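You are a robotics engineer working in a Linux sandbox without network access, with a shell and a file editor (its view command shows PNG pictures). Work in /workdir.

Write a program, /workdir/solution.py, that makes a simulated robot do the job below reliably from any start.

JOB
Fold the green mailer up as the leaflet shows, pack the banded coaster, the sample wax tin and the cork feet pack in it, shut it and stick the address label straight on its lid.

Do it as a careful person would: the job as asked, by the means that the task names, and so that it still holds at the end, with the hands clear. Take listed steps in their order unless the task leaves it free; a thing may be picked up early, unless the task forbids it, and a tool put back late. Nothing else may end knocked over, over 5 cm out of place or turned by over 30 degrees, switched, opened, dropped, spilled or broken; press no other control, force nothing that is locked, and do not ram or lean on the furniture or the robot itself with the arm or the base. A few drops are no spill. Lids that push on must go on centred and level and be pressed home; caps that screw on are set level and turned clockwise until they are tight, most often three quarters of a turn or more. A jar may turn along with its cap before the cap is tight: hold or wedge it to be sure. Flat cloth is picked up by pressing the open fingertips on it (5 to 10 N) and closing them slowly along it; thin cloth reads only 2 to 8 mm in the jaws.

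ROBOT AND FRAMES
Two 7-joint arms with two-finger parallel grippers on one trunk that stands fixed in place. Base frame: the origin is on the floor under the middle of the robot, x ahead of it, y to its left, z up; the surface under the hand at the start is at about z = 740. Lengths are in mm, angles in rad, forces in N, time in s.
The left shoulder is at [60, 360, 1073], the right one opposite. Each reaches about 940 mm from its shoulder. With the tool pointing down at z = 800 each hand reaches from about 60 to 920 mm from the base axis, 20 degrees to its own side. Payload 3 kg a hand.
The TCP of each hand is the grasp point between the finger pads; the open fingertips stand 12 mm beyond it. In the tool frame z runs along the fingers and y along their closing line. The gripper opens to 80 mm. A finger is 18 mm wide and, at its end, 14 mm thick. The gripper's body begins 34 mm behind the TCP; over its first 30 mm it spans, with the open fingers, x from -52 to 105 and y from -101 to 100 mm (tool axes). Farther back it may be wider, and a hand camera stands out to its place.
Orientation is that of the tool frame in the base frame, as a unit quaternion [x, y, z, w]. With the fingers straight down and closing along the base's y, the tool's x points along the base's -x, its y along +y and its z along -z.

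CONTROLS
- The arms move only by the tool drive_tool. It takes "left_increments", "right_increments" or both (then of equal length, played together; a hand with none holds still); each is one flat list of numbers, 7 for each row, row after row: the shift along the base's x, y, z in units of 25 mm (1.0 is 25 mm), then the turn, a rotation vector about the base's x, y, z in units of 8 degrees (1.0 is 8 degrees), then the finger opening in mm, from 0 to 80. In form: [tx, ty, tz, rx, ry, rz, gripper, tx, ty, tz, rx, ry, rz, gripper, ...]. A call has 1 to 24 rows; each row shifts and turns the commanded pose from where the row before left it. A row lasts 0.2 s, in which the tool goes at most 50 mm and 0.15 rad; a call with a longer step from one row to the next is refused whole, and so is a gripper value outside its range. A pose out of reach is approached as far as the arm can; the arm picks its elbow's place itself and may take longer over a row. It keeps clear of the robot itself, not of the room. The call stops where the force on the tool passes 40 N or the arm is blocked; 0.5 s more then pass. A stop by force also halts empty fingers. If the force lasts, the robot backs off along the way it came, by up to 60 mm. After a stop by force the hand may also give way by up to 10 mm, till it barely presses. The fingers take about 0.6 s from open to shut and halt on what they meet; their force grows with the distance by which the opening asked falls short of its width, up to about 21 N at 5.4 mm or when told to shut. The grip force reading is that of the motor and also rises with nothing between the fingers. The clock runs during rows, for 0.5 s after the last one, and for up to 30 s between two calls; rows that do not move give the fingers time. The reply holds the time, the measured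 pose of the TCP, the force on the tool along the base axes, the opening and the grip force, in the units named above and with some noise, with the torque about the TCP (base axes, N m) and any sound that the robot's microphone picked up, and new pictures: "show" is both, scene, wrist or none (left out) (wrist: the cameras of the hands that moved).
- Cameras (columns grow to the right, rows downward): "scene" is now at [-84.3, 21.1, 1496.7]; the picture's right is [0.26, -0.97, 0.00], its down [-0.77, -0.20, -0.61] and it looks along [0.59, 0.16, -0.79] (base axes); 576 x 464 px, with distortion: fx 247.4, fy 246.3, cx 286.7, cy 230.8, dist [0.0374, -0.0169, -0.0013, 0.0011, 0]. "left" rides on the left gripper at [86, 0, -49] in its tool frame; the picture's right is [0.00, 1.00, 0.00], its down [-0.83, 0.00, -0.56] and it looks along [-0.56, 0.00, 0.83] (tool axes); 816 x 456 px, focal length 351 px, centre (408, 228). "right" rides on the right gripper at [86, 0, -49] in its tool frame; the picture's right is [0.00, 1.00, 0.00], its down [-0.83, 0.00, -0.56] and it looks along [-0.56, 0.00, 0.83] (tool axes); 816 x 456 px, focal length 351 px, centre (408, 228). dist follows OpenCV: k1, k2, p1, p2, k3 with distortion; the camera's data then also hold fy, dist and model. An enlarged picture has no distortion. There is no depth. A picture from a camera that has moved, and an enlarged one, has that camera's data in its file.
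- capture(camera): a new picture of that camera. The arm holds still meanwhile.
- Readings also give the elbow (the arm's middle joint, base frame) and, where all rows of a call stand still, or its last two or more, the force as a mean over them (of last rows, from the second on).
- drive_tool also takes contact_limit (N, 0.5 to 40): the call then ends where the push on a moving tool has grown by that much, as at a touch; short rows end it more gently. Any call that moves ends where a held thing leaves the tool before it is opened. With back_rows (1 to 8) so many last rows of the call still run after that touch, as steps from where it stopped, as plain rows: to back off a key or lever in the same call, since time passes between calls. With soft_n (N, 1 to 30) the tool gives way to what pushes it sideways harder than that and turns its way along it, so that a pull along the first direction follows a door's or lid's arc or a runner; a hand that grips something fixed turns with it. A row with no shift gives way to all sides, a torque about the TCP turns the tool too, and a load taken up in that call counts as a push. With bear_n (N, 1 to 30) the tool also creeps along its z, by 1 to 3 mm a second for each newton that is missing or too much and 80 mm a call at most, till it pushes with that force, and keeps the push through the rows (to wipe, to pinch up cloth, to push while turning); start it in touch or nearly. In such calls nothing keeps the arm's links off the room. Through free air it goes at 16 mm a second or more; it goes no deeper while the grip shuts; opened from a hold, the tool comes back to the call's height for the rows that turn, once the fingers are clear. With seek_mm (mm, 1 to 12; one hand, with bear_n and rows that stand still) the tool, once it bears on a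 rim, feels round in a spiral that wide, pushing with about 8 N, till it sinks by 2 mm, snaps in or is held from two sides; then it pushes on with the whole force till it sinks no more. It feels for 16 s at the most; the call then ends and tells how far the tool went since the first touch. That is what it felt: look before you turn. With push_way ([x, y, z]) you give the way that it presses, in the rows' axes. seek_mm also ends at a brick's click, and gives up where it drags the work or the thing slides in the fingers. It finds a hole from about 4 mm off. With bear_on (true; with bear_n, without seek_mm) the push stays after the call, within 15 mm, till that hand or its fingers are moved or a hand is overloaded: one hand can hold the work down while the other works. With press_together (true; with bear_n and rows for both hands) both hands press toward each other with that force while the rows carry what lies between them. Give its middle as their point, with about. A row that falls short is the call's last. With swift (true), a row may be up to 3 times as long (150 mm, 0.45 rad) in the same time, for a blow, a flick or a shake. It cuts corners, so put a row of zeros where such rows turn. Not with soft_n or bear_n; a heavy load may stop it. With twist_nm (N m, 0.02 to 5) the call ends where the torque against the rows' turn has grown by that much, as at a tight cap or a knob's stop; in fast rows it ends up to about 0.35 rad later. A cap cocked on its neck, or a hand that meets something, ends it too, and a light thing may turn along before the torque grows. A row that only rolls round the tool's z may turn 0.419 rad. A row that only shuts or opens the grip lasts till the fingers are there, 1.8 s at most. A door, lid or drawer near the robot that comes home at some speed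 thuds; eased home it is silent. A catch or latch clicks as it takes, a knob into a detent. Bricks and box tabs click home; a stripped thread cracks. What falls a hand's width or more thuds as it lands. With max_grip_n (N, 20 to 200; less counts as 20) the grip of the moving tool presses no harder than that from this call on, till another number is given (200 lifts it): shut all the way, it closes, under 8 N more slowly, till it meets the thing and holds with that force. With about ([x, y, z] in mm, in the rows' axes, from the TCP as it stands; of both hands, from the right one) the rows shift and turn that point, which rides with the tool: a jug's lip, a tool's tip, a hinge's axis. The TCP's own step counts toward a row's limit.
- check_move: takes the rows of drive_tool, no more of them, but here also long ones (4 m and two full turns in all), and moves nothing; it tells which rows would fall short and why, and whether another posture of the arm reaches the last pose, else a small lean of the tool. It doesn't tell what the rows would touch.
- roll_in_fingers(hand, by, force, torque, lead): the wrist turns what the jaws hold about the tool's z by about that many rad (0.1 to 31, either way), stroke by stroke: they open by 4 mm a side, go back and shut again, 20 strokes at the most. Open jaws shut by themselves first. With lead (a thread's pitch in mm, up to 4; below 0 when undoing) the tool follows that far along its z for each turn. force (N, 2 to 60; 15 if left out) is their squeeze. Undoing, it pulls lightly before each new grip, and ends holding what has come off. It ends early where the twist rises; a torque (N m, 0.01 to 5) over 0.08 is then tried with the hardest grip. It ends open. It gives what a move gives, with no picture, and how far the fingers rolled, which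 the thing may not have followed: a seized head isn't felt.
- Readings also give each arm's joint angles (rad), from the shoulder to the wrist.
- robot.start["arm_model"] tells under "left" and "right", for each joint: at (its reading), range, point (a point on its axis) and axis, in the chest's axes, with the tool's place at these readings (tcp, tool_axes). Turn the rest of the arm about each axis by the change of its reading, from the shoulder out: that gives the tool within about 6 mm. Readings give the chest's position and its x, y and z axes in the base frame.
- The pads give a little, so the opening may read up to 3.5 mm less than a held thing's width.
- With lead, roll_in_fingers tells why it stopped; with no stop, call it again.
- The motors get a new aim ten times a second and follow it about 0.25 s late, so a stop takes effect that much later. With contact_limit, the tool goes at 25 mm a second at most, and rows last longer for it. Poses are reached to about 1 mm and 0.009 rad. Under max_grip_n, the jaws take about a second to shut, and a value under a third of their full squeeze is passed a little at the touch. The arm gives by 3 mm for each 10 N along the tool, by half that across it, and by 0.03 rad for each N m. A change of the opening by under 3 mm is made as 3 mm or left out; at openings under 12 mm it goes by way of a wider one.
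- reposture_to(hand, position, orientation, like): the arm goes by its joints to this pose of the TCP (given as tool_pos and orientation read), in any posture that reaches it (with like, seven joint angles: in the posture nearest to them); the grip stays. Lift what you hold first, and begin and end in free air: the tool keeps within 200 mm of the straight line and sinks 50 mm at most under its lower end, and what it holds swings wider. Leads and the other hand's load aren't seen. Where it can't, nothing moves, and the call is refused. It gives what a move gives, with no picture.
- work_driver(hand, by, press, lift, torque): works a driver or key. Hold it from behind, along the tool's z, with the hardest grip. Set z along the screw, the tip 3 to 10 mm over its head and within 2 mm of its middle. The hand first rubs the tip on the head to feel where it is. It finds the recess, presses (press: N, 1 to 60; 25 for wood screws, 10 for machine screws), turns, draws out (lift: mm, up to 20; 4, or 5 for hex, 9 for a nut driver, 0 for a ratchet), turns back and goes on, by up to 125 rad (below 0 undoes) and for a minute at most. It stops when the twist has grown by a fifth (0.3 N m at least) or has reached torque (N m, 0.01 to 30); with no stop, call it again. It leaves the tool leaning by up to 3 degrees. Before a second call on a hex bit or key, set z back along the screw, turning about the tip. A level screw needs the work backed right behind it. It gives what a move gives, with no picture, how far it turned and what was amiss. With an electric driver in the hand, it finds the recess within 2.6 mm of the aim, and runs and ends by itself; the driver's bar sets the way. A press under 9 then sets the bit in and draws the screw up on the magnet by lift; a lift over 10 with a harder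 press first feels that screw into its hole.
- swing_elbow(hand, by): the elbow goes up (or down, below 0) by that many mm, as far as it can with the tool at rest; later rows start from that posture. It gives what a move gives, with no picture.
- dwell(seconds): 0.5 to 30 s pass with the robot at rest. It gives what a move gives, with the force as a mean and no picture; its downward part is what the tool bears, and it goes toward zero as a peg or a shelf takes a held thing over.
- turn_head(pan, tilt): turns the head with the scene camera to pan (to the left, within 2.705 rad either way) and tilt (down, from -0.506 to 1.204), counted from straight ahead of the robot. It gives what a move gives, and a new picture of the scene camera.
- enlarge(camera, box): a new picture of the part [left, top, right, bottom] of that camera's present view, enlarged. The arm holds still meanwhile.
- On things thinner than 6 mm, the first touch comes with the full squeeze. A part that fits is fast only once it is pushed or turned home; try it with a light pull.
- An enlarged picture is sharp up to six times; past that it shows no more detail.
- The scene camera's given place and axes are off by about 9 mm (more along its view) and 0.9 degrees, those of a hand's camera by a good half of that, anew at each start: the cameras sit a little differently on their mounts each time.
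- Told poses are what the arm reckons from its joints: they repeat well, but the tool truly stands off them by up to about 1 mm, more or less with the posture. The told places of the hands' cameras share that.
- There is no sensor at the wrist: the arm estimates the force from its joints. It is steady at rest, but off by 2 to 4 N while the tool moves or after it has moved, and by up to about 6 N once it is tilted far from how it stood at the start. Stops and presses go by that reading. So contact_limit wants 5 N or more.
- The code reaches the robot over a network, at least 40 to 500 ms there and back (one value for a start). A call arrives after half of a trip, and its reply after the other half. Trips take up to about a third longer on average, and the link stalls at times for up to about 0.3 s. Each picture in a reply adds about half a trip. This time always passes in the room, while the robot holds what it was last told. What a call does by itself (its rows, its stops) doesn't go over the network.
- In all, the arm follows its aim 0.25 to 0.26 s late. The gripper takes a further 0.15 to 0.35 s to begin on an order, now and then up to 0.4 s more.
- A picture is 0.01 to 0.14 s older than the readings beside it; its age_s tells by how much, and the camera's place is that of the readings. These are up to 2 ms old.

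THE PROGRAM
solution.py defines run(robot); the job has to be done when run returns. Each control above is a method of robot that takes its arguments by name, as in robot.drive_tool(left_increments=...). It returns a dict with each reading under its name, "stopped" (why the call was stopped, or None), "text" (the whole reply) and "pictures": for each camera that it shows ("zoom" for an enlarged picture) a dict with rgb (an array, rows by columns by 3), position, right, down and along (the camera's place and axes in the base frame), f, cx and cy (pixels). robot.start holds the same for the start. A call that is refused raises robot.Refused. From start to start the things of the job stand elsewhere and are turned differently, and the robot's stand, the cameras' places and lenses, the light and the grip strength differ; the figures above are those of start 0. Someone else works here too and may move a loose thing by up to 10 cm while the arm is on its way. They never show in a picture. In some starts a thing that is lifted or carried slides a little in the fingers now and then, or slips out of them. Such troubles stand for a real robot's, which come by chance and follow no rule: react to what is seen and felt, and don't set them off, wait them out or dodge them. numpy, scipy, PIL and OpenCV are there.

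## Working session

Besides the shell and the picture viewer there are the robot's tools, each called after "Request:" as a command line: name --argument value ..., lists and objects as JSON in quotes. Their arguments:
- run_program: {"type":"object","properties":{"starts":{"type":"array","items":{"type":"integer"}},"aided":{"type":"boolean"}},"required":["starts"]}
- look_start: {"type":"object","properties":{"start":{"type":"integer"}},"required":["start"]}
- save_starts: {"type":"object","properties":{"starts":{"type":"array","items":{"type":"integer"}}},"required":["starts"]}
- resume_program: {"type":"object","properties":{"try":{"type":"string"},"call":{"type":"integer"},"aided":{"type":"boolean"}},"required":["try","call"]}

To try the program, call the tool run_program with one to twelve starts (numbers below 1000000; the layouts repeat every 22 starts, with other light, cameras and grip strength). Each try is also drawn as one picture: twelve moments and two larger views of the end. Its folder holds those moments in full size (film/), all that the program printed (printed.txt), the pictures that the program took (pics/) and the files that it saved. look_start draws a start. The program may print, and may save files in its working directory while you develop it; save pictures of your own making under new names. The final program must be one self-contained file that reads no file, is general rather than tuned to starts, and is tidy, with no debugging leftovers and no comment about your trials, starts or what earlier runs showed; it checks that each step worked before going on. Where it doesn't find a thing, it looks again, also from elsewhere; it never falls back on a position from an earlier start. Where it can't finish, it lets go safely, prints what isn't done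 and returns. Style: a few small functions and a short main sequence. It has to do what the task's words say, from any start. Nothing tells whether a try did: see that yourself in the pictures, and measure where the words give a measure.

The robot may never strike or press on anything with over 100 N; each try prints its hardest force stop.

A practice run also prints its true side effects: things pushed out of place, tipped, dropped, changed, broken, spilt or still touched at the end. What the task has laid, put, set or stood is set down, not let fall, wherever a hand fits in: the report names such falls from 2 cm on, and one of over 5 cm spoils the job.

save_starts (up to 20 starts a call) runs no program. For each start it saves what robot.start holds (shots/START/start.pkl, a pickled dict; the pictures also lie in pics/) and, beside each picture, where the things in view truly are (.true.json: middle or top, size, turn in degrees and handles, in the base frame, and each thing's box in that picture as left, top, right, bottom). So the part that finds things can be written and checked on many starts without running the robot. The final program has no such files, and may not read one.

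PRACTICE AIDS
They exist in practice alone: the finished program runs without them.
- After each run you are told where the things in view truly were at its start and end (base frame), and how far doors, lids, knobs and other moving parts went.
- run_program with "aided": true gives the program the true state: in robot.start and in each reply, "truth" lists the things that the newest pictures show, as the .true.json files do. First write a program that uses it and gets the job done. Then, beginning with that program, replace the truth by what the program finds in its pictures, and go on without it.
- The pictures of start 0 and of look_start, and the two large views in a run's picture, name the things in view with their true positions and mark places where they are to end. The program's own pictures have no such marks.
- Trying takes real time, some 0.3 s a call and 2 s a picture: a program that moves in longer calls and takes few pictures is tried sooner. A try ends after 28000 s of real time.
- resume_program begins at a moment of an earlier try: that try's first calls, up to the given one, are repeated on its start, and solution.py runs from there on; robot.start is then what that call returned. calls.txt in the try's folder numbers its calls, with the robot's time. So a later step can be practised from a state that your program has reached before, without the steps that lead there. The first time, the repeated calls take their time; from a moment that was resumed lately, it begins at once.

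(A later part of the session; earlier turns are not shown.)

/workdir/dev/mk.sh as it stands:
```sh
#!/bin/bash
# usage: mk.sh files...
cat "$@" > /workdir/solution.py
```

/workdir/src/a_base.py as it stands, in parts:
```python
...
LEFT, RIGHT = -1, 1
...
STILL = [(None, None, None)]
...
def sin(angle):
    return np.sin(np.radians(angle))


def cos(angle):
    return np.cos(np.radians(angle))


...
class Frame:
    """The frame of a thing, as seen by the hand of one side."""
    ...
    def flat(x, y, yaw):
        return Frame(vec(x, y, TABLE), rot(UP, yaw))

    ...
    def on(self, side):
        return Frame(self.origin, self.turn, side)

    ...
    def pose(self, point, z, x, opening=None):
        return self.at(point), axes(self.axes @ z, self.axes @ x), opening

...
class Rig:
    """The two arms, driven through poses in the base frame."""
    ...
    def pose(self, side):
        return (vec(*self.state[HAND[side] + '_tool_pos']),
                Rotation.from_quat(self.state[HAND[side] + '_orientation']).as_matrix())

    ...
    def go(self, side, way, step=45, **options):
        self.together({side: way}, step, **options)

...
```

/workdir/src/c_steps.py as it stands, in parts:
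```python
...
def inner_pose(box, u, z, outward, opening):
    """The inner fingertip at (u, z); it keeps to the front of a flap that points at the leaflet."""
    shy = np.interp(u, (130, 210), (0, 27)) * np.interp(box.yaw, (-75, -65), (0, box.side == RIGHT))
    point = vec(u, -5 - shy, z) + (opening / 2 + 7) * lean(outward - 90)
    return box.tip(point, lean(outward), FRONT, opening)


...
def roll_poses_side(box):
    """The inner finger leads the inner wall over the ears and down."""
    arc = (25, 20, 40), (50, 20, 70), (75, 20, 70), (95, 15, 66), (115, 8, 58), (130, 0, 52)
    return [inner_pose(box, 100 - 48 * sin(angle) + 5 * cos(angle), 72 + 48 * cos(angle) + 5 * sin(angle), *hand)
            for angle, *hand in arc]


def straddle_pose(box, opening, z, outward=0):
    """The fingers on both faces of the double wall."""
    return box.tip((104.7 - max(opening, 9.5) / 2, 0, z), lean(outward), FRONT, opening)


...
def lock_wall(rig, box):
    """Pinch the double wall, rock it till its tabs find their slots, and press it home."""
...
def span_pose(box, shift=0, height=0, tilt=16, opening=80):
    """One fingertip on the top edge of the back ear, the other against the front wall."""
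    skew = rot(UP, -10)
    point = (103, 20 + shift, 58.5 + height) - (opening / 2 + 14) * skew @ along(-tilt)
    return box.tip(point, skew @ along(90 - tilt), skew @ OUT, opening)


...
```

```bash
cd /workdir/src; cat b_eyes.py; echo ------; cat hook.py; echo ------; cat w.py; echo -----; cat t.py; echo -----; cat full.py; cd ..; echo ----; cat mk.sh res.sh log.sh
```

```text
class Eyes:
    """Keeps track of the mailer and finds the loose things."""

    def __init__(self, rig):
        self.rig, self.robot = rig, rig.robot
        self.errors = {camera: np.zeros(6) for camera in ('scene', 'left', 'right')}
        self.wide = View(self.robot.turn_head(pan=0.05, tilt=0.92)['pictures']['scene'], 'scene', self.errors)
        self.box, self.angles, self.seen, self.table = None, dict.fromkeys(PANELS, 0), {}, None

    def overview(self, middle, radius):
        """An enlarged picture of the scene camera."""
        ring = self.wide.project(middle + disc(radius)[0])
        window = np.clip([ring.min(0), ring.max(0)], 0, self.wide.level.shape[::-1])
        reply = self.robot.enlarge(camera='scene', box=window.astype(int).ravel().tolist())
        return View(reply['pictures']['zoom'], 'scene', self.errors)

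    def closeup(self, side):
        return View(self.robot.capture(camera=HAND[side])['pictures'][HAND[side]], HAND[side], self.errors)

    def seek(self, view, place, reach, swing):
        """The mailer's rough place, and how well it matches."""
        shape = mailer_faces(Frame(np.zeros(3), np.eye(3)), self.angles)
        return search(view, view.green, [(1, shape)], place, range(-swing, swing + 1, 5), reach, 340, 5, 60)

    def calibrate(self, views):
        """Find the cameras' errors on the flat blank, from a scene picture and some of the hands."""
        told = self.box
        box = fit_mailer(views[1:], self.seek(views[1], told, 50, 0)[0], self.angles)[0]
        true, seen = views[0].local(box.origin), views[0].local(told.origin)
        right, down = np.degrees(true[:2] / true[2] - seen[:2] / seen[2])
        self.errors['scene'] = vec(0, 0, 0, -down, right, 0)
        self.box = fit_mailer(views, box, self.angles, calibrate=True)[0]

    def sweep(self, view, box):
        """Crease angles that explain the picture better, found by changing one crease after another."""
        @lru_cache(None)
        def cost(angles):
            return view.misfit(mailer_faces(box, dict(zip(PANELS, angles)))) + 3 * abs(angles - start).sum()

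        def bent(angles, k):
            def best(options):
                return min(((*angles[:k], angle, *angles[k + 1:]) for angle in options), key=cost)

            return best(best([angles[k], *range(-12, 121, 12)])[k] + vec(0, -4, 4))

        start = vec(*self.angles.values())
        beam = [tuple(start)]
        for _ in range(5):
            last, beam = beam, sorted({bent(angles, k) for angles in beam for k in range(len(start))}, key=cost)[:3]
            if beam == last or view.misfit(mailer_faces(box, dict(zip(PANELS, beam[0])))) < 200:
                break
        return dict(zip(PANELS, beam[0]))

    def locate(self, side=RIGHT, **angles):
        """Measure the mailer anew; the angles are those expected of the creases that were worked."""
        angles = {part(name, side): angle for name, angle in angles.items()}
        self.angles.update(angles)
        views = [self.overview(self.box.at((0, 70, 30)), 330)]
        views += [self.closeup(hand) for hand in HAND if self.rig.pose(hand)[0][2] < 1000]
        fits, guess = [], (self.box, self.angles)
        for stage in range(4):
            fit = fit_mailer(views, *guess, angles)
            fits += [(views[0].misfit(mailer_faces(*option)) + bias, option) for option, bias in ((fit, 0), (guess, 200))]
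            misfit, (box, fitted) = min(fits, key=lambda item: item[0])
            if misfit < 300 or stage == 3:
                break
            if stage == 1:
                guess = self.seek(views[0], self.seek(views[0], box, 130, 30)[0], 30, 5)[0], self.angles
            else:
                box = fit[0] if stage else box
                guess = box, self.sweep(views[0], box)
        self.box, self.seen = box, fitted
        changed = [key for key in PANELS if len(views) == 1 and abs(fitted[key] - self.angles[key]) > 10]
        self.angles.update({key: fitted[key] for key in changed + [key for key in angles if angles[key] % 90]})
        if misfit > 3000:
            raise Snag('the mailer does not look as it should')
        return box

    def demand(self, side=RIGHT, **least):
        for name, angle in least.items():
            if self.seen[part(name, side)] < angle:
                raise Snag('the %s is not folded far enough' % name.replace('_', ' '))

    def stayed(self):
        """Whether the mailer is still where it was."""
        before, corners = self.box, vec((-100, -64, 0), (100, 64, 0))
        return np.linalg.norm(self.locate().at(corners) - before.at(corners), axis=1).max() < 6

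    def recheck(self):
        if not self.stayed():
            raise Snag('the mailer has moved')

    def find(self, name):
        """Search the table for a loose thing with the scene camera, then with a hand's; gives place and picture."""
        look = LOOKS[name]
        areas = [Frame.flat(540, y, -90) for y in (330, 0, -330)]
        for close, area in product((False, True), areas[::-1] if name == 'label' else areas):
            if close:
                side = LEFT if area.origin[1] >= 0 else RIGHT
                self.rig.enter(side, [area.pose((0, -20, 340), DOWN, FRONT)])
                view = self.closeup(side)
                self.rig.park(side)
            else:
                view = self.overview(area.at((0, 0, look.height)), 380)
            place, score = spot(view, look, area, 380)
            if score > look.least:
                return place, view
        raise Snag('the %s was not found' % name)

    def refine(self, name, place):
        """The thing's place as the left hand sees it from nearby."""
        look = LOOKS[name]
        found, score = spot(self.closeup(LEFT), look._replace(swing=min(18, look.swing)), place, 20)
        if score < look.least + 0.08:
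            raise Snag('the %s is not where it was' % name)
        return found

    def lies_inside(self, name):
        """Whether the left hand sees the thing on the mailer's floor or on the coaster."""
        look, view = LOOKS[name], self.closeup(LEFT)
        for level in (3, 15):
            found, score = spot(view, look, self.box.moved((0, 0, level)), 75)
            if score > look.least - 0.08 and (abs(self.box.local(found.origin)[:2]) < (85, 50)).all():
                return True
        return False

    def label_on_lid(self):
        """The label's u, v and turn, if it lies on the lid."""
        box, look = self.locate(), LOOKS['label']._replace(height=68, swing=27)
        found, score = spot(self.overview(box.at((0, 0, 68)), 160), look, box, 40)
        return (*box.local(found.origin)[:2], found.yaw - box.yaw) if score > look.least - 0.1 else None

    def measure_table(self, view):
        """Its edges, and the leaflet on it, from a scene picture of the flat blank."""
        pixels, (x, y, _) = view.project(GRID), self.box.origin
        top = tidied(view.sample(view.wood | view.green, pixels), (3, 3), (5, 5))[:, abs(GRID[0, :, 1] - y - 80) < 200]
        xs = GRID[:, :1, 0]
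        front = np.clip(np.median((xs * (top == 0) * (xs < x - 100)).max(0)), x - 200, x - 130)
        back = np.clip(np.median((xs * top).max(0)), x + 300, x + 480)
        tall = tidied(view.sample(view.white, pixels), (15, 15), (1, 41)) * (xs > x)
        self.table = Table(front, back, np.ones(tall.shape), clearance(1 - tall))

    def chart(self, names=()):
        """Map how far each spot of the table is from these loose things and from all that is not table."""
        view = self.overview(self.box.at((0, 70, 0)), 520)
        if not self.table:
            self.measure_table(view)
        pixels = view.project(GRID)
        free = tidied(view.sample(view.wood | view.green, pixels), (3, 3), (1, 1))
        hidden = view.sample(view.silhouette(mailer_faces(self.box, self.angles)), pixels)
        hidden = cv2.dilate(hidden, np.ones((5, 5))) > 0
        free[hidden] = self.table.room[hidden] > 0
        free[GRID[..., 0] < self.table.front + 15] = 1
        for name in names:
            spots, corners = self.find(name)[0].local(GRID), LOOKS[name].layers[0][1][0]
            free[(abs(spots) < abs(corners).max(0))[..., :2].all(2)] = 0
        self.table = self.table._replace(room=clearance(free))

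    def crowding(self, pose):
        """How much too near a hand that comes down to this pose gets to the wall and to the mailer."""
        hand, card = pose[0] + HULL @ pose[1].T, mailer_outline(self.box, self.angles, 10)
        gaps = np.linalg.norm(card[:, None, :2] - hand[:, :2], axis=2)[card[:, 2:] > hand[:, 2] - 8]
        return max(0, hand[:, 0].max() - self.table.back + 4) + 25 - gaps.min(initial=25)


def survey(rig, eyes):
    """Find the flat blank, and look at it with both hands to learn how the cameras truly sit."""
    for side in HAND:
        rig.park(side)
    for error in eyes.errors.values():
        error[:] = 0
    middle = Frame.flat(480, 40, -90)
    views = [eyes.overview(middle.at((0, 90, 0)), 460)]
    box, score = eyes.seek(views[0], middle, 220, 45)
    if score < 0.55:
        raise Snag('the blank was not found')
    eyes.box = box = fit_mailer(views, box, eyes.angles)[0]
    for side in HAND:
        poses = [box.on(side).pose(point, DOWN, camera, 80) for point, camera in
                 (((150, -20, 200), FRONT), ((-50, -20, 200), FRONT), ((70, 130, 190), OUT), ((80, -40, 120), OUT))]
        rig.enter(side, poses)
        for pose in poses:
            rig.go(side, [pose] + STILL)
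            views.append(eyes.closeup(side))
        rig.park(side)
    eyes.recheck()
    eyes.calibrate(views)


------


import sys, pickle, os
from PIL import Image
np.set_printoptions(precision=1, suppress=True, linewidth=200)
class Dev:
    """stands between the program and the robot: logs, keeps truth and pictures"""
    def __init__(s, robot):
        s.robot = robot; s.Refused = robot.Refused; s.mock = getattr(robot, 'mock', 0) is True; s.calls = 0; s.n = 0; s.things = {}; s.views = []; s.zs = 0; s.pics = []; s.box = None
        s.log = open('log.txt', 'w', buffering=1); sys.stdout = s.log
        s.start = robot.start
        if 'time' not in s.start: s.start = dict(robot.dwell(seconds=0.5)); s.calls = 1
        s.start = dict(s.start, arm_model=robot.start.get('arm_model') or ARM_MODEL); s.r = s.start; s.note(s.start)
    def note(s, r):
        s.n += 1
        if 'time' in r: s.r = r
        for x in r.get('truth') or []: s.things[x['name'].replace('green mailer ', '')] = dict(x, t=s.n)
    def where(s):
        f = sys._getframe(2); out = []
        while f and f.f_code.co_name not in ('run', '_run', 'main'):
            if 'self' not in f.f_locals and 's' not in f.f_locals and f.f_code.co_name not in ('attempt', '<lambda>', 'work', 'g', 'resumed'): out.append((f.f_code.co_name, f.f_lineno - f.f_code.co_firstlineno))
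            f = f.f_back
        return out
    def __getattr__(s, name):
        def call(**kw):
            w = s.where(); tag = '/'.join(n for n, _ in w[::-1][:2]) + (':%d' % w[::-1][:2][-1][1] if w else '')
            if s.mock: s.robot.tag = tag
            try: r = getattr(s.robot, name)(**kw)
            except s.Refused as e: print('REFUSED', tag, name, str(e)[:120], np.round(kw.get('like', 0), 2).tolist()); raise
            s.calls += 1; s.note(r)
            if name == 'turn_head': s.scene = r['pictures']['scene']
            if name in ('capture', 'enlarge'): s.pics.append((kw['camera'], list(r['pictures'].values())[0]))
            if name in ('drive_tool', 'reposture_to'):
                extra = [l[:170] for l in r['text'].split('\n') if l and not l.startswith(('time', 'left_', 'right_', 'chest', 'head', 'left joints', 'right joints', 'stops so', 'truth'))]
                if extra: print('#%d NOTE' % s.calls, tag, extra)
                if not s.mock:
                    k = s.calls; watch = name == 'drive_tool' and (r['stopped'] or any(n in WATCH for n, _ in w))
                    if watch: s.snap('scene')
                    print('%s%d' % ('#' if watch else '~', k), tag, s.line(watch), '\t', r['left_joint angles'], r['right_joint angles'])
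                    if watch and EYES and EYES.box and (r['stopped'] or any(n in ZOOM or '%s:%d' % (n, l) in ZOOM for n, l in w)): s.zoom(tag)
            return r
        return call
    def line(s, truth=True):
        r = s.r; M = s.box.turn if s.box else np.eye(3); out = ''
        if truth:
            t = s.things.get('green mailer', {})
            out = '| ' + s.angles() + ' | %s %s %s%s' % ([int(x) for x in t.get('centre', [])], t.get('yaw'), t.get('tilt'), '' if t.get('t') == s.n else '?')
        return out + ''.join(' %s %s %s' % (h[0].upper(), (M.T @ r[h + '_contact_force']).round().astype(int), r[h + '_grip_width']) for h in HAND.values())
    def angles(s):
        T = s.things
        for w, k in (('back wall', 'left back ear'), ('back wall', 'right back ear'), ('front wall', 'left front ear'), ('front wall', 'right front ear')):
            e = T.get(k)
            if e and e['t'] == s.n and T.get(w, {}).get('t') != s.n and T['green mailer']['tilt'] < 2:
                a = vec(*e['axis']); a *= np.sign(a[2]); a = rot(UP, -T['green mailer']['yaw']) @ a; T[w] = dict(now=np.degrees(np.arctan2(a[2], a[1] * (1 if 'back' in w else -1))), t=s.n)
        return ' '.join(''.join(w[0] for w in k.split()).upper() + '=%.0f' % v['now'] for k, v in sorted(T.items()) if 'now' in v and v['t'] == s.n and abs(v['now']) > 1.5)
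    def snap(s, cam, box=None):
        r = s.robot.enlarge(camera=cam, box=box) if box else s.robot.capture(camera=cam); s.calls += 1; s.note(r)
        if cam == 'scene' and not box: s.scene = r['pictures'][cam]
        return r['pictures']['zoom' if box else cam]
    def window(s, half):
        p = s.scene; d = EYES.box.origin + (30, 0, 50) - p['position']; z = d @ p['along']
        x, y = p['cx'] + p['f'] * (d @ p['right']) / z, p['cy'] + p['f'] * (d @ p['down']) / z
        return [int(x - half * 1.24), int(y - half), int(x + half * 1.24), int(y + half)]
    def zoom(s, name):
        im = s.snap('scene', s.window(75))['rgb'].copy(); s.zs += 1; cv2.putText(im, name, (5, 22), 0, 0.6, (255, 255, 0), 2); Image.fromarray(im).save('z%02d.png' % s.zs)
    def true_box(s, prior):
        T = {k: v for k, v in s.things.items() if s.mock or v['t'] > s.fresh}; A = []; B = []; t = T.get('green mailer'); yaw = t['yaw'] if t else None
        if t and t['tilt'] < 3: A.append((0, 0)); B.append(t['centre'][:2])
        for k, a in {'left outer wall': (-103.2, 0), 'right outer wall': (103.2, 0), 'front wall': (0, -63.8), 'back wall': (0, 63.8)}.items():
            if 'pivot' in T.get(k, {}): A.append(a); B.append(T[k]['pivot'][:2])
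        if len(A) < 2 and yaw is None or not A: return None
        A = np.array(A, float); B = np.array(B, float); a = A - A.mean(0); b = B - B.mean(0)
        if len(A) > 1:
            y = np.degrees(np.arctan2((a[:, 0] * b[:, 1] - a[:, 1] * b[:, 0]).sum(), (a * b).sum())); yaw = y if yaw is None else np.clip(y, yaw - 0.5, yaw + 0.5)
        s.box = Frame.flat(*(B.mean(0) - rot(UP, yaw)[:2, :2] @ A.mean(0)), yaw)
        return s.box
EYES = None; TRIES = 3; RESUME = None
NAME = {k: (('', 'right ', 'left ')[k[1]] + dict(base='base', front='front wall', back='back wall', lid='lid', tuck='tuck flap', front_ear='front ear', back_ear='back ear', outer='outer wall', top='wall top', inner='inner wall', wing='lid wing')[k[0]]) for k in PANELS}
def state_of(e): return dict(errors={k: v.round(3).tolist() for k, v in e.errors.items()}, box=e.box and [*map(float, e.box.origin[:2].round(2)), round(float(e.box.yaw), 2)], angles={k: round(float(v), 1) for k, v in e.angles.items()}, table=e.table and [round(float(x)) for x in e.table[:2]])
def spy(name):
    f = getattr(Eyes, name)
    def g(e, *a, **kw):
        D = DEV; SCORES.clear(); D.pics = []; D.fresh = n0 = D.n; k = D.calls; before = state_of(e); w = D.where(); tag = '/'.join(n for n, _ in w[::-1][:2]); res = None; text = ''
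        try: res = f(e, *a, **kw); return res
        finally:
            T = {a: b for a, b in D.things.items() if b['t'] > n0}
            if name == 'locate':
                t = D.true_box(None); D.box = e.box; text = 'at %s ' % state_of(e)['box']
                if t: text += 'err %s ' % np.r_[t.local(e.box.origin)[:2], e.box.yaw - t.yaw]
                text += 'mis %.0f ' % View(D.pics[0][1], 'scene', e.errors).misfit(mailer_faces(e.box, e.seen))
                for c in PANELS:
                    tr = T.get(NAME[c], {}).get('now')
                    if (abs(e.seen[c]) > 3 or abs(tr or 0) > 3) and not (abs(e.seen[c] - 90) < 4 and abs((tr or 90) - 90) < 3 and c[0] not in ('wing', 'lid', 'tuck', 'front', 'back')): text += ''.join(w[0] for w in NAME[c].split()).upper() + ('=%.0f' % e.seen[c] if tr is None else '%.0f' % tr + ('(%.0f)' % e.seen[c] if abs(tr - e.seen[c]) > 3 else '')) + ' '
            elif name == 'lies_inside': text = '%s %s' % (a[0], res)
            elif name == 'label_on_lid': text = str(res and np.array(res))
            elif res is not None:
                res = res[0] if name == 'find' else res
                t = T.get(dict(coaster='coaster stand', tin='sample wax tin', cork='cork feet pack', label='address label')[a[0]]); text = '%s %s %.0f' % (a[0], res.origin[:2], res.yaw)
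                if t: text += ' err %s %.1f' % (res.origin[:2] - t['centre'][:2], (res.yaw - t['yaw'] + 45) % 90 - 45)
            print('@%d' % k, tag, name, text, '' if name == 'locate' else 'score %s' % np.round(SCORES, 2).tolist())
            D.views.append(dict(call=k, fn=name, args=[x if not isinstance(x, Frame) else [*x.origin[:2], x.yaw] for x in a], kw=kw, before=before, where=w, things=T, r={a: b for a, b in D.r.items() if a not in ('pictures', 'truth', 'text')},
                pics=[(c, dict(p, rgb=cv2.imencode('.png', p['rgb'])[1])) for c, p in D.pics]))
            pickle.dump(D.views, open('views.pkl', 'wb'))
    setattr(Eyes, name, g)
for _n in ('locate', 'find', 'refine', 'lies_inside', 'label_on_lid'): spy(_n)
SCORES = []; _spot = spot
def spot(*a):
    r = _spot(*a); SCORES.append(r[1]); return r
_best_grip = best_grip
def best_grip(rig, eyes, name, place, view):
    g = _best_grip(rig, eyes, name, place, view); p = grip_poses(place, g)[1]; print('GRIP', name, g[1:5], 'z', (100 * p[1][:, 2]).round(), 'x', (100 * p[1][:, 0]).round(), 'crowd %.0f' % eyes.crowding(p)); return g
_attempt = attempt
def attempt(rig, eyes, step, details):
    global EYES
    EYES = eyes; k = [i for i, x in enumerate(STEPS) if x[1] is step and list(x[2:]) == list(details)][0]; count = [0]
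    print('STEP %d call %d t=%.0f' % (k, DEV.calls, DEV.r['time']), step.__name__, '\t', state_of(eyes))
    def work(*a):
        count[0] += 1
        try: return step(*a)
        except Snag as e:
            if eyes.box: DEV.snap('scene'); print('SNAG', DEV.calls, e, DEV.line()); DEV.zoom('snag')
            if count[0] >= TRIES: raise Quit()
            raise
    return _attempt(rig, eyes, step if step is survey else work, details)
class Quit(Exception): pass
def PREP(rig, e, S, k):
    if k > 1:
        e.chart()
        if S.get('table'): e.table = e.table._replace(front=S['table'][0], back=S['table'][1])
def resumed(robot):
    global EYES
    k, S = RESUME; rig = Rig(robot); EYES = e = Eyes(rig)
    e.errors.update({a: vec(*b) for a, b in S['errors'].items()}); e.box = Frame.flat(*S['box']); e.angles = {**e.angles, **S['angles']}; e.seen = dict(e.angles); PREP(rig, e, S, k)
    for _, step, *details in STEPS[k:]:
        if not attempt(rig, e, step, details): return
_run = run
def run(robot):
    global DEV
    DEV = Dev(robot)
    try: (main if 'main' in globals() else resumed if RESUME else _run)(DEV)
    except Quit: pass
    print('END t=%.0f calls=%d' % (DEV.r['time'], DEV.calls))
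WATCH = ZOOM = ()
ARM_MODEL={'left': {'at': [0.02251, -0.51714, -0.01833, 2.57995, -0.01012, 1.07896, 0.01187], 'range': [[-2.86234, 2.86234], [-1.72788, 1.72788], [-2.86234, 2.86234], [0.10472, 3.03687], [-2.86234, 2.86234], [-0.57596, 3.12414], [-3.64774, 2.07694]], 'point': [[60.0, 360.0, 0.0], [60.0, 360.0, 0.0], [-96.2, 363.5, 274.7], [-24.5, 363.4, 315.5], [352.9, 359.9, 206.8], [352.9, 359.9, 206.8], [440.9, 358.9, 99.7]], 'axis': [[0.0, 0.0, -1.0], [0.0225, 0.9997, 0.0], [0.4942, -0.0111, -0.8693], [0.0066, 0.9999, -0.009], [-0.8813, 0.0101, 0.4724], [0.0113, 0.9999, -0.0001], [0.0001, 0.0001, 1.0]], 'slides': [False, False, False, False, False, False, False], 'tcp': [440.9, 358.9, -0.3], 'tool_axes': [[-1.0, -0.0005, 0.0001], [-0.0005, 1.0, -0.0001], [-0.0001, -0.0001, -1.0]]}, 'right': {'at': [0.40823, 0.44733, 0.08133, 1.41564, -0.03665, 1.28002, 0.49236], 'range': [[-2.86234, 2.86234], [-1.72788, 1.72788], [-2.86234, 2.86234], [0.10472, 3.03687], [-2.86234, 2.86234], [-0.57596, 3.12414], [-3.64774, 2.07694]], 'point': [[60.0, -360.0, 0.0], [60.0, -360.0, 0.0], [185.4, -305.7, 284.9], [250.8, -270.1, 249.3], [597.3, -87.8, 218.3], [597.3, -87.8, 218.3], [674.9, -46.2, 111.3]], 'axis': [[0.0, 0.0, 1.0], [-0.3971, 0.9178, 0.0], [0.397, 0.1717, 0.9016], [-0.4629, 0.8857, 0.0351], [0.8444, 0.4527, -0.2866], [-0.4725, 0.8813, 0.0], [0.0, 0.0, -1.0]], 'slides': [False, False, False, False, False, False, False], 'tcp': [674.9, -46.2, 11.3], 'tool_axes': [[-1.0, 0.0002, 0.0], [0.0002, 1.0, 0.0], [0.0, 0.0, -1.0]]}}
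------
TRIES = 1
WATCH = ()
-----
WATCH = ('roll_wall', 'lock2')
def lock2(rig, box):
    side = box.side
    rig.go(side, [straddle_pose(box, 20, 29)], 5)
    for opening in (10, 10.7, 9.4, 11.4):
        rig.press(side, 15, [fingers(20)] + STILL * 6)
        rig.press(side, 15, [straddle_pose(box, 14, 29)] + STILL * 3, 2)
        rig.press(side, 15, [straddle_pose(box, opening, 29)] + STILL * 6, 2)
        rig.press(side, 29)
        if rig.clicks >= 2: break
    rig.press(side, 29, [fingers(14)] + STILL * 6)
def main(robot):
    rig = Rig(robot); box = DEV.box = Frame.flat(479.71, -53.48, -88.76)
    lock2(rig, box)
-----
TRIES = 4
_press = Rig.press
def _p(self, side, force, *a, **k):
    _press(self, side, force, *a, **k)
    if sys._getframe(1).f_code.co_name == 'shut': print('GAP %.1f' % (self.pose(RIGHT)[0][2] - push_pose(EYES.box, 0)[0][2]))
Rig.press = _p
_li = Eyes.lies_inside
def _l(e, name):
    n0 = DEV.n; r = _li(e, name)
    print('INSIDE', {k.split()[-2]: e.box.local(vec(*v['centre'])).round().tolist() for k, v in DEV.things.items() if v['t'] > n0 and k in ('banded coaster', 'sample wax tin', 'cork feet pack')})
    return r
Eyes.lies_inside = _l
----
#!/bin/bash
# usage: mk.sh [extra files]  (dev build);  mk.sh final
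cd /workdir/src
if [ "$1" = final ]; then cat a_base.py b_model.py b_eyes.py c_steps.py > /workdir/solution.py; else cat a_base.py b_model.py b_eyes.py c_steps.py hook.py "$@" > /workdir/solution.py; fi
python3 -m py_compile /workdir/solution.py
#!/bin/bash
# res.sh RUNDIR-prefix STEP [extra]: dev build that resumes at that step; prints the call
d=$(ls -d /workdir/runs/$1* | head -1); l=$(grep "^STEP $2 " $d/log.txt | tail -1)
echo "RESUME = ($2, $(echo "$l" | cut -f2))" > /workdir/src/r.py; shift; shift; /workdir/mk.sh w.py r.py "$@"
n=$(grep '^END' $d/log.txt | sed -E 's/.*calls=//'); c=$(echo "$l" | cut -d' ' -f4); t=$(tail -1 $d/calls.txt | cut -d' ' -f1)
echo $(basename $d) call $((c + t - n))
#!/bin/bash
# log.sh [n-th last runs] [width] [pattern]
for d in $(ls -d /workdir/runs/* | tail -${1:-1}); do echo $d; grep -v '^~' $d/log.txt | cut -f1 | grep -E "${3:-.}" | sed -E 's/prepare_side/prep/g; s/raise_walls/rw/g; s/first_wall/w1/g; s/second_wall/w2/g; s/crease_/c_/g' | cut -c1-${2:-200}; done
```

```bash
cd /workdir; ls runs | tail -12; grep -E "^[#@~]2(2|3|4|5)[0-9] " runs/136_start159/log.txt | cut -f1 | cut -c1-220; echo; for r in 137 138; do d=$(ls -d runs/${r}_* | head -1); echo $d; cut -f1 $d/log.txt | cut -c1-200; done
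```

```text
134_start112
135_start132
135_start134
135_start139
136_start132
136_start139
136_start157
136_start159
136_start160
136_start164
137_start159
138_start159
~220 close_side/first_wall:1  L [-1  0 -1] 35.9 R [ 4  0 21] 2.4 
~221 close_side/first_wall:1  L [-1 -2  0] 79.4 R [ 4  0 21] 2.4 
@221 close_side/first_wall locate at [478.67, -52.75, -88.48] err [-0.7 -0.4  0. ] mis 130 FW65 BW92 LFE85 LOW=8 RFE85 ROW39(45)  
~225 close_side/first_wall:1  L [ 0 -1 -1] 79.4 R [ 6 -1 21] 2.4 
~226 close_side/first_wall:1  L [-1 -3  0] 79.6 R [ 4  0 21] 2.4 
~227 close_side/first_wall:1  L [-4 -3 21] 80.1 R [ 5  0 23] 2.4 
~228 close_side/first_wall:1  L [-4 -6 23] 76.1 R [ 5  1 23] 2.4 
~229 close_side/first_wall:1  L [-2 -9 22] 75.9 R [ 2  0 -2] 0.0 
@229 close_side/first_wall locate at [479.04, -53.25, -88.58] err [-0.5 -0.9 -0.3] mis 0 FW87 BW=86 LFE85 LOW8 ROW=40  
~233 close_side/first_wall:4  L [-1 -9 22] 75.7 R [ 1  0 -2] 0.0 
~234 close_side/first_wall:4  L [-3 -9 23] 75.9 R [ 3 -1 -1] 0.0 
~235 close_side/first_wall:4  L [-1 -8 22] 75.9 R [ 2  0 -1] 0.0 
~236 close_side/first_wall:4  L [-1 -7 23] 75.9 R [ 2 -2  0] 0.0 
~237 close_side/first_wall:4  L [-1 -7 22] 75.9 R [ 4  0 -1] 0.0 
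~238 close_side/first_wall:5  L [-1 -5 10] 76.1 R [ 4  0 -1] 0.0 
@238 close_side/first_wall locate at [479.71, -53.48, -88.76] err [ 0.1 -1.2 -0.4] mis 31 FW86 BW=86 LFE85 LOW8 ROW86(91) RWT5(0) RIW5(0)  
~242 close_side/first_wall:8  L [ 0 -3 10] 76.1 R [ 0 -1  0] 51.7 
#243 NOTE close_side/first_wall:8 ['stopped in row 10 (right hand): the held thing left the tool; the commanded pose is now the measured one']
#243 close_side/first_wall:8 | BW=91 FW=86 LBE=90 LFE=85 LOW=8 RBE=90 RFE=90 RIW=131 ROW=90 RWT=34 | [483, -52, 742] -88.0 0 L [ 0 -3 10] 76.1 R [1 0 1] 18.9 
~246 close_side/first_wall:8  L [-1 -2 10] 76.1 R [-1  0  0] 18.5 
~247 close_side/first_wall:10  L [ 1 -1 -2] 80.1 R [ 1 -1  1] 20.0 
~248 close_side/first_wall:11  L [ 1 -1 -2] 80.1 R [ 1 -1  0] 8.8 
~249 close_side/first_wall:11  L [ 0 -2 -2] 80.1 R [1 0 2] 9.0 
~250 close_side/first_wall:11  L [-1 -1 -2] 80.1 R [ 5 -1 28] 9.0 
~251 close_side/first_wall:11  L [-1 -1 -2] 80.1 R [ 4 -3 29] 14.1 
~252 close_side/first_wall:11  L [-1 -2 -1] 80.1 R [1 1 4] 14.3 
~253 close_side/first_wall:11  L [ 0  0 -1] 80.1 R [3 1 0] 9.0 
~254 close_side/first_wall:11  L [ 0  0 -1] 80.1 R [ 6 -4 26] 9.0 
~255 close_side/first_wall:11  L [ 1  0 -1] 80.1 R [ 5 -3 28] 14.3 
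~256 close_side/first_wall:11  L [ 0 -1  0] 80.1 R [2 2 8] 14.1 
~257 close_side/first_wall:11  L [ 0 -1  0] 80.1 R [ 2 -1 22] 8.8 
~258 close_side/first_wall:11  L [ 0 -1  0] 80.1 R [ 2 -2 28] 9.0 
~259 close_side/first_wall:11  L [ 0 -1  0] 80.1 R [ 3 -3 30] 14.1 

runs/137_start159
#1 roll_wall:2 | BW=92 FW=86 LBE=90 LFE=85 LOW=8 RBE=90 RFE=90 RIW=113 ROW=90 RWT=21 | [482, -53, 741] -88.0 0 L [ 3 -4 12] 76.1 R [-1 -1  2] 51.9 
#3 roll_wall:3 | BW=91 FW=86 LBE=89 LFE=85 LOW=8 RBE=90 RFE=90 RIW=133 ROW=90 RWT=28 | [483, -53, 742] -88.0 0 L [ 0 -2 10] 76.1 R [-3 -2  2] 21.3 
#5 lock2:3 | BW=91 FW=86 LBE=89 LFE=85 LOW=8 RBE=90 RFE=90 RIW=128 ROW=90 RWT=42 | [483, -53, 742] -88.0 0 L [ 1 -1 10] 76.1 R [-2  1  3] 15.0 
#7 lock2:3 | BW=91 FW=86 LBE=89 LFE=85 LOW=8 RBE=90 RFE=90 RIW=124 ROW=90 RWT=55 | [484, -53, 741] -88.0 0 L [ 1 -2 10] 76.1 R [-4  2 -1] 9.2 
#9 lock2:3 | BW=91 FW=86 LBE=86 LFE=85 LOW=8 RBE=90 RFE=90 RIW=122 ROW=90 RWT=58 | [484, -56, 742] -88.0 0 L [ 1 -1 10] 76.1 R [ 0  1 -1] 10.6 
#11 lock2:5 | BW=91 FW=86 LBE=87 LFE=85 LOW=8 RBE=90 RFE=90 RIW=120 ROW=90 RWT=60 | [484, -54, 742] -89.0 0 L [-1  0  9] 76.1 R [ 4 -2  0] 9.0 
#13 lock2:6 | BW=91 FW=86 LBE=87 LFE=85 LOW=8 RBE=90 RFE=90 RIW=117 ROW=90 RWT=63 | [484, -54, 741] -89.0 0 L [ 0  0 10] 76.1 R [ 9 -7 29] 9.0 
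#15 lock2:7 | BW=91 FW=85 LBE=87 LFE=85 LOW=8 RBE=90 RFE=90 RIW=106 ROW=90 RWT=69 | [484, -54, 741] -89.0 0 L [-1  0 10] 76.1 R [ 9 -8 28] 14.1 
#17 lock2:9 | BW=91 FW=85 LBE=87 LFE=85 LOW=8 RBE=90 RFE=90 RIW=109 ROW=90 RWT=67 | [484, -54, 741] -89.0 0 L [-2 -1 10] 76.1 R [ 1 -1  6] 14.3 
#19 lock2:5 | BW=91 FW=84 LBE=87 LFE=85 LOW=8 RBE=90 RFE=90 RIW=112 ROW=90 RWT=68 | [484, -54, 741] -89.0 0 L [ 1 -1  9] 76.1 R [ 5 -2 20] 9.0 
#21 lock2:6 | BW=91 FW=84 LBE=87 LFE=85 LOW=8 RBE=90 RFE=90 RIW=111 ROW=90 RWT=69 | [484, -54, 741] -89.0 0 L [-1  0  9] 76.1 R [ 7 -3 29] 9.0 
#23 lock2:7 | BW=91 FW=84 LBE=87 LFE=85 LOW=8 RBE=90 RFE=90 RIW=109 ROW=90 RWT=70 | [484, -54, 741] -89.0 0 L [-1 -1 10] 76.1 R [ 5 -1 26] 14.1 
#25 lock2:9 | BW=91 FW=84 LBE=87 LFE=85 LOW=8 RBE=90 RFE=90 RIW=109 ROW=90 RWT=67 | [484, -54, 741] -89.0 0 L [-2 -2 10] 76.1 R [-1  3  3] 14.3 
#27 lock2:5 | BW=91 FW=84 LBE=86 LFE=85 LOW=8 RBE=90 RFE=90 RIW=119 ROW=90 RWT=60 | [484, -55, 742] -89.0 0 L [-1 -2 10] 76.1 R [ 2 -1  0] 9.0 
#29 lock2:6 | BW=91 FW=84 LBE=86 LFE=85 LOW=8 RBE=90 RFE=90 RIW=116 ROW=90 RWT=64 | [485, -55, 741] -89.0 0 L [ 0 -1  9] 76.1 R [10 -6 28] 9.0 
#31 lock2:7 | BW=91 FW=84 LBE=86 LFE=85 LOW=8 RBE=90 RFE=90 RIW=107 ROW=90 RWT=69 | [485, -55, 741] -89.0 0 L [-1 -2  9] 76.1 R [10 -6 29] 14.1 
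#33 lock2:9 | BW=91 FW=84 LBE=86 LFE=85 LOW=8 RBE=90 RFE=90 RIW=107 ROW=90 RWT=67 | [485, -55, 741] -89.0 0 L [-1 -2 10] 76.1 R [ 2 -1  4] 14.3 
#35 lock2:12 | BW=83 FW=83 LBE=85 LFE=85 RBE=90 RFE=90 RIW=108 ROW=90 RWT=67 | [485, -55, 741] -89.0 0 L [ 0  0 -1] 80.1 R [ 2 -1  5] 14.1 
END t=470 calls=36
runs/138_start159
#1 lock2:2 | BW=83 FW=83 LBE=87 LFE=85 LOW=8 RFE=90 RIW=125 ROW=90 RWT=39 | [484, -54, 741] -88.0 0 L [ 1 -1 -2] 80.1 R [ 1 -1  2] 20.2 
#3 lock2:4 | BW=83 FW=83 LBE=87 LFE=85 LOW=8 RFE=90 RIW=125 ROW=90 RWT=39 | [484, -54, 741] -88.0 0 L [ 1 -1 -2] 80.1 R [ 4 -3 14] 20.5 
#5 NOTE lock2:5 ['stopped in row 5 (right hand): the held thing left the tool; the commanded pose is now the measured one']
#5 lock2:5 | BW=84 FW=83 LBE=87 LFE=85 LOW=8 RFE=90 RIW=123 ROW=90 RWT=50 | [485, -53, 742] -89.0 0 L [ 1 -1 -2] 80.1 R [2 0 0] 14.1 
#7 lock2:5 | BW=84 FW=83 LBE=87 LFE=85 LOW=8 RFE=90 RIW=122 ROW=90 RWT=51 | [485, -53, 743] -88.0 1 L [ 1 -1 -2] 80.1 R [ 0  0 10] 13.9 
#9 NOTE lock2:6 ['stopped in row 6 (right hand): the held thing left the tool; the commanded pose is now the measured one']
#9 lock2:6 | BW=83 FW=83 LBE=87 LFE=85 LOW=7 RFE=90 RIW=121 ROW=90 RWT=53 | [484, -55, 742] -88.0 0 L [ 0 -2 -1] 80.1 R [ 2 -1  4] 13.4 
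#11 NOTE lock2:6 ['stopped in row 2 (right hand): the held thing left the tool; the commanded pose is now the measured one']
#11 lock2:6 | BW=83 FW=83 LBE=87 LFE=85 LOW=7 RFE=90 RIW=121 ROW=90 RWT=57 | [485, -54, 741] -88.0 0 L [ 1 -2 -1] 80.1 R [2 0 2] 9.9 
#13 lock2:6 | BW=83 FW=83 LBE=87 LFE=85 LOW=7 RFE=90 RIW=120 ROW=90 RWT=59 | [485, -54, 741] -88.0 0 L [ 0 -2 -1] 80.1 R [ 4  0 12] 9.9 
#15 lock2:7 | BW=83 FW=83 LBE=87 LFE=85 LOW=7 RFE=90 RIW=114 ROW=90 RWT=64 | [485, -54, 741] -88.0 0 L [ 0 -2 -1] 80.1 R [ 7 -2 28] 10.1 
#17 lock2:4 | BW=83 FW=83 LBE=87 LFE=85 LOW=7 RFE=90 RIW=104 ROW=90 RWT=67 | [485, -54, 741] -88.0 0 L [ 0 -2 -1] 80.1 R [ 3  0 16] 20.0 
#19 lock2:5 | BW=83 FW=83 LBE=87 LFE=85 LOW=7 RFE=90 RIW=106 ROW=90 RWT=69 | [485, -54, 741] -88.0 0 L [ 0 -2 -1] 80.1 R [ 7 -1 15] 14.3 
#21 NOTE lock2:6 ['stopped in row 6 (right hand): the held thing left the tool; the commanded pose is now the measured one']
#21 lock2:6 | BW=83 FW=83 LBE=87 LFE=85 LOW=7 RFE=90 RIW=114 ROW=90 RWT=66 | [485, -53, 741] -89.0 0 L [ 1 -2 -2] 80.1 R [3 0 2] 9.2 
#23 lock2:6 | BW=83 FW=83 LBE=87 LFE=85 LOW=7 RFE=90 RIW=112 ROW=90 RWT=67 | [485, -53, 741] -89.0 0 L [ 0 -2 -2] 80.1 R [ 2  1 13] 10.6 
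#25 lock2:7 | BW=83 FW=83 LBE=87 LFE=85 LOW=7 RFE=90 RIW=110 ROW=90 RWT=69 | [485, -53, 741] -89.0 0 L [ 1 -2 -2] 80.1 R [ 7 -3 31] 10.6 
#27 lock2:4 | BW=83 FW=83 LBE=87 LFE=85 LOW=7 RFE=90 RIW=109 ROW=90 RWT=69 | [485, -53, 741] -89.0 0 L [ 0 -2 -2] 80.1 R [ 4 -2 18] 19.6 
#29 lock2:5 | BW=83 FW=83 LBE=87 LFE=85 LOW=7 RFE=91 RIW=110 ROW=90 RWT=69 | [485, -53, 741] -89.0 0 L [ 1 -1 -2] 80.1 R [ 5 -1 14] 13.4 
#31 lock2:6 | BW=83 FW=83 LBE=87 LFE=85 LOW=7 RFE=90 RIW=110 ROW=90 RWT=69 | [485, -53, 742] -89.0 0 L [ 0 -2 -2] 80.1 R [ 0  0 16] 9.9 
#33 lock2:7 | BW=83 FW=83 LBE=87 LFE=85 LOW=7 RFE=90 RIW=110 ROW=90 RWT=69 | [485, -53, 741] -89.0 0 L [ 1 -2 -2] 80.1 R [ 3 -2 29] 9.9 
#35 lock2:4 | BW=83 FW=83 LBE=87 LFE=85 LOW=7 RFE=90 RIW=110 ROW=90 RWT=69 | [485, -53, 741] -89.0 0 L [ 1 -2 -2] 80.1 R [ 1  0 13] 20.0 
#37 lock2:5 | BW=83 FW=83 LBE=87 LFE=85 LOW=7 RFE=91 RIW=110 ROW=90 RWT=69 | [485, -53, 741] -89.0 0 L [ 1 -1 -2] 80.1 R [ 6 -2 18] 14.1 
#39 lock2:6 | BW=83 FW=83 LBE=87 LFE=85 LOW=7 RFE=90 RIW=110 ROW=90 RWT=69 | [485, -53, 741] -89.0 0 L [ 1 -2 -2] 80.1 R [ 1  1 11] 11.0 
#41 lock2:7 | BW=83 FW=83 LBE=87 LFE=85 LOW=7 RFE=90 RIW=110 ROW=90 RWT=69 | [485, -53, 741] -89.0 0 L [ 1 -2 -2] 80.1 R [ 5 -4 29] 11.0 
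#43 lock2:9 | BW=83 FW=83 LBE=87 LFE=85 LOW=7 RFE=90 RIW=110 ROW=90 RWT=69 | [485, -53, 741] -89.0 0 L [ 1 -2 -2] 80.1 R [ 2 -1 28] 14.1 
END t=476 calls=44
```

```bash
cd /workdir; sed -i "s/'=%.0f' % v\['now'\] for k, v in sorted(T.items())/'=%.4g' % round(v['now'], 1) for k, v in sorted(T.items())/" src/hook.py; cat > src/t.py <<'EOF'
WATCH = ('roll2', 'lock_wall', 'roll_wall')
def roll2(rig, box):
    side = box.side
    arc = (0, 30, 30, 0), (5, 20, 35, 0), (25, 23, 32, 20), (50, 29, 26, 50), (75, 36, 20, 70), (95, 43, 15, 66), (115, 48, 8, 58), (130, 48, 0, 52)
    for angle, r, *hand in arc:
        rig.go(side, [inner_pose(box, 100 - r * sin(angle) + 5 * cos(angle), 72 + r * cos(angle) + 5 * sin(angle), *hand)], 10)
    rig.go(side, [straddle_pose(box, opening, max(29, opening - 4)) for opening in range(48, 19, -4)], 5)
def main(robot):
    rig = Rig(robot); box = DEV.box = Frame.flat(479.71, -53.48, -88.76); rig.clicks = 0
    roll2(rig, box)
    rig.aim[LEFT] = rig.pose(LEFT)
    rig.go(LEFT, [span_pose(box.on(LEFT), -6, 15), span_pose(box.on(LEFT), -20, 70)], 8)
    try: lock_wall(rig, box)
    except Snag as e: print(e)
EOF
./mk.sh w.py t.py; sed -n 238,244p runs/136_start159/calls.txt | cut -c1-120
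```

```text
238 424.8 s drive_tool
239 424.9 s enlarge
240 425.0 s capture
241 425.1 s capture
242 428.5 s drive_tool
243 431.7 s drive_tool
244 431.7 s capture
```

Request:
resume_program --try "136_start159" --call 241 --aided true

```text
start 159: the program ran to its end; ended at 454 s after 29 calls; force stops 0; side effects: pk box right roll is still touched; picture: runs/139_start159/film.png
truly, at the start (base frame, mm): green mailer middle [527.0, -107.0, 741.0], turned -69.0 degrees; banded coaster middle [553.0, 321.0, 791.0], turned -90.0 degrees; green mailer inside top [531.0, -106.0, 743.0], turned -69.0 degrees; sample wax tin middle [553.0, 146.0, 748.0], turned 117.0 degrees; cork feet pack middle [635.0, 195.0, 748.0], turned -90.0 degrees; address label middle [499.0, -471.0, 815.0], turned -102.0 degrees; green mailer right wall top middle [591.0, -269.0, 741.0], turned to 0.0 degrees (shut 90.0, open 0.0); green mailer right inner wall middle [604.0, -303.0, 741.0], turned to 0.0 degrees (shut 90.0, open 0.0); green mailer right outer wall middle [578.0, -235.0, 741.0], turned to 0.0 degrees (shut 90.0, open 0.0); green mailer right front ear middle [485.0, -262.0, 741.0], turned to -0.0 degrees (shut 90.0, open 0.0); green mailer right back ear middle [664.0, -192.0, 741.0], turned to 0.0 degrees (shut 90.0, open 0.0); label feeder middle [525.0, -476.0, 777.0], turned -102.0 degrees; mailer leaflet middle [782.0, -448.0, 873.0], turned -90.0 degrees; coaster stand middle [553.0, 321.0, 748.0], turned -91.0 degrees; green mailer front wall middle [437.0, -143.0, 741.0], turned to 0.0 degrees (shut 90.0, open 0.0); green mailer right lid wing middle [751.0, -145.0, 741.0], turned to 0.0 degrees (shut 90.0, open 0.0)
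truly, at the end (base frame, mm): green mailer middle [481.0, -53.0, 741.0], turned -88.0 degrees; banded coaster middle [553.0, 321.0, 791.0], turned -90.0 degrees; green mailer inside top [485.0, -53.0, 743.0], turned -88.0 degrees; sample wax tin middle [567.0, 143.0, 748.0], turned 113.0 degrees; address label middle [499.0, -471.0, 815.0], turned -102.0 degrees; green mailer right outer wall middle [484.0, -157.0, 775.0], turned to 89.6 degrees (shut 90.0, open 0.0); green mailer right inner wall middle [483.0, -149.0, 776.0], turned to 91.4 degrees (shut 90.0, open 0.0); green mailer right wall top middle [484.0, -153.0, 809.0], turned to 88.0 degrees (shut 90.0, open 0.0); green mailer right front ear middle [447.0, -154.0, 775.0], turned to 89.5 degrees (shut 90.0, open 0.0); green mailer left front ear middle [441.0, 48.0, 775.0], turned to 84.8 degrees (shut 90.0, open 0.0); green mailer front wall middle [415.0, -55.0, 775.0], turned to 87.1 degrees (shut 90.0, open 0.0); green mailer back wall middle [546.0, -51.0, 775.0], turned to 87.6 degrees (shut 90.0, open 0.0); green mailer left back ear middle [514.0, 49.0, 775.0], turned to 88.3 degrees (shut 90.0, open 0.0); green mailer left lid wing middle [548.0, 66.0, 872.0], turned to -1.0 degrees (shut 90.0, open 0.0); green mailer left outer wall middle [477.0, 84.0, 746.0], turned to 7.6 degrees (shut 90.0, open 0.0); green mailer left wall top middle [476.0, 120.0, 751.0], turned to 0.1 degrees (shut 90.0, open 0.0)
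truly, parts that move: green mailer right wall top turns from 90 (shut) to 0 (open) degrees: 0 at the start, 0 to 89 on the way, 88 at the end; green mailer right inner wall turns from 90 (shut) to 0 (open) degrees: 0 at the start, 0 to 116.3 on the way, 91.4 at the end; green mailer right outer wall turns from 90 (shut) to 0 (open) degrees: 0 at the start, 0 to 90.5 on the way, 89.6 at the end; green mailer right front ear turns from 90 (shut) to 0 (open) degrees: -0 at the start, -0 to 91.7 on the way, 89.5 at the end; green mailer right back ear turns from 90 (shut) to 0 (open) degrees: 0 at the start, 0 to 92.2 on the way, 92.2 at the end; green mailer front wall turns from 90 (shut) to 0 (open) degrees: 0 at the start, 0 to 87.1 on the way, 87.1 at the end; green mailer right lid wing turns from 90 (shut) to 0 (open) degrees: 0 at the start, -3.9 to 0 on the way, -1.3 at the end; green mailer left front ear turns from 90 (shut) to 0 (open) degrees: 85.2 at the start, 84.8 to 85.2 on the way, 84.8 at the end
```

```bash
cd /workdir; ./log.sh 1 200
```

```text
/workdir/runs/139_start159
#1 roll2:4 | BW=92.3 FW=86 LBE=89.1 LFE=85.2 LOW=8.3 RBE=89.6 RFE=89.1 RIW=8.3 ROW=86.4 RWT=9.6 | [481, -53, 742] -89.0 0 L [-2 -5  9] 76.1 R [ 4 -2  2] 0.0 
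#3 roll2:4 | BW=92.3 FW=86 LBE=89.2 LFE=85.2 LOW=8.3 RBE=89.5 RFE=89.1 RIW=11.3 ROW=86.4 RWT=12.9 | [481, -53, 741] -89.0 0 L [ 0 -5 12] 76.1 R [ 3 -1  3] 0.0 
#5 roll2:4 | BW=91.7 FW=86.2 LBE=90.3 LFE=85.2 LOW=8.3 RFE=91.7 RIW=11 RLW=-2.6 ROW=90.4 RWT=14.1 | [481, -53, 743] -89.0 1 L [-2 -3 10] 76.1 R [ 4 -4  0] 19.8 
#7 roll2:4 | FW=86.1 LBE=92.4 LFE=85.2 LOW=8.3 RFE=91.6 RIW=13.1 RLW=-3.1 ROW=90.5 RWT=33.1 | [481, -51, 744] -89.0 2 L [-2 -3 10] 76.3 R [ 6 -3  1] 49.5 
#9 roll2:4 | BW=91.7 FW=85.9 LBE=94.7 LFE=85.1 LOW=8.2 RFE=91.4 RIW=16.2 RLW=-3.9 ROW=90.4 RWT=48.7 | [481, -48, 741] -90.0 0 L [-2 -3 10] 76.3 R [5 0 2] 70.2 
#11 roll2:4 | BW=91.7 FW=86.1 LBE=94.7 LFE=85.1 LOW=8.2 RFE=89.8 RIW=20.6 ROW=90.2 RWT=68.2 | [481, -48, 741] -90.0 0 L [-1 -2 10] 76.3 R [ 5 -1  3] 66.0 
#13 roll2:4 | BW=91.1 FW=86.2 LBE=94.7 LFE=85.1 LOW=8.2 RFE=89.5 RIW=44.9 ROW=89.3 RWT=73.5 | [481, -48, 741] -90.0 0 L [ 0 -2 12] 76.3 R [ 2 -1  4] 58.1 
#15 roll2:4 | BW=91.1 FW=86.1 LBE=94.5 LFE=85.1 LOW=8.2 RFE=89.5 RIW=63.8 ROW=89.1 RWT=74.2 | [481, -48, 741] -90.0 0 L [ 0 -2 10] 76.3 R [-1 -1  1] 52.6 
#17 roll2:5 | BW=91.1 FW=85.7 LBE=94.1 LFE=85.1 LOW=8.2 RFE=89.5 RIW=92.5 ROW=89.2 RWT=77.6 | [482, -49, 742] -89.0 0 L [ 1 -2 10] 76.3 R [-5  0 -1] 20.2 
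#20 lock_wall:3 | BW=83.3 FW=83.2 LBE=88.4 LFE=84.9 LOW=7.7 RFE=89.7 RIW=113 ROW=90.1 RWT=66.9 | [481, -51, 756] -89.0 8 L [ 0 -1 -2] 80.1 R [ 2 -1  0] 9.0 
#22 lock_wall:6 | BW=83.1 FW=83 LBE=88.4 LFE=84.9 LOW=7.6 RFE=89.8 RIW=116.3 ROW=90.2 RWT=63.5 | [481, -53, 742] -88.0 0 L [ 0 -1 -1] 80.1 R [0 0 0] 9.0 
#24 lock_wall:7 | BW=83.4 FW=83.4 LBE=88.3 LFE=84.8 LOW=7.6 RFE=89.6 RIW=109.7 ROW=90 RWT=70.3 | [481, -53, 742] -88.0 0 L [ 0 -1 -1] 80.1 R [ 3 -2 29] 9.2 
#26 NOTE lock_wall:8 ['heard: click, click']
#26 lock_wall:8 | BW=87.5 FW=86.6 LBE=88.3 LFE=84.8 RFE=90 RIW=91.3 ROW=90.3 RWT=89 | [481, -53, 741] -88.0 0 L [ 0 -1 -1] 80.1 R [ 1 -2 28] 14.3 
#28 lock_wall:10 | BW=87.6 FW=87.1 LBE=88.3 LFE=84.8 RFE=89.5 RIW=91.4 ROW=89.6 RWT=88 | [481, -53, 741] -88.0 0 L [ 1  0 -2] 80.1 R [0 1 5] 14.3 
END t=454 calls=29
```

```bash
cd /workdir; cat > src/t.py <<'EOF'
WATCH = ('roll2', 'lock_wall', 'roll_wall', 'ease')
def roll2(rig, box):
    side = box.side
    for pose in roll_poses_side(box): rig.go(side, [pose], 10)
    rig.go(side, [straddle_pose(box, opening, max(29, opening - 4)) for opening in range(48, 19, -4)], 5)
def ease(rig):
    position, _ = rig.aim[LEFT] = rig.pose(LEFT)
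    print(position)
    rig.go(LEFT, [(position + (0, 0, 2), None, None)] + STILL * 2)
    print(rig.pose(LEFT)[0])
def main(robot):
    rig = Rig(robot); box = DEV.box = Frame.flat(479.71, -53.48, -88.76); rig.clicks = 0
    ease(rig)
    roll2(rig, box)
    rig.aim[LEFT] = rig.pose(LEFT)
    rig.go(LEFT, [span_pose(box.on(LEFT), -6, 15), span_pose(box.on(LEFT), -20, 70)], 8)
    try: lock_wall(rig, box)
    except Snag as e: print(e)
EOF
./mk.sh w.py t.py
```

```text
(no output)
```

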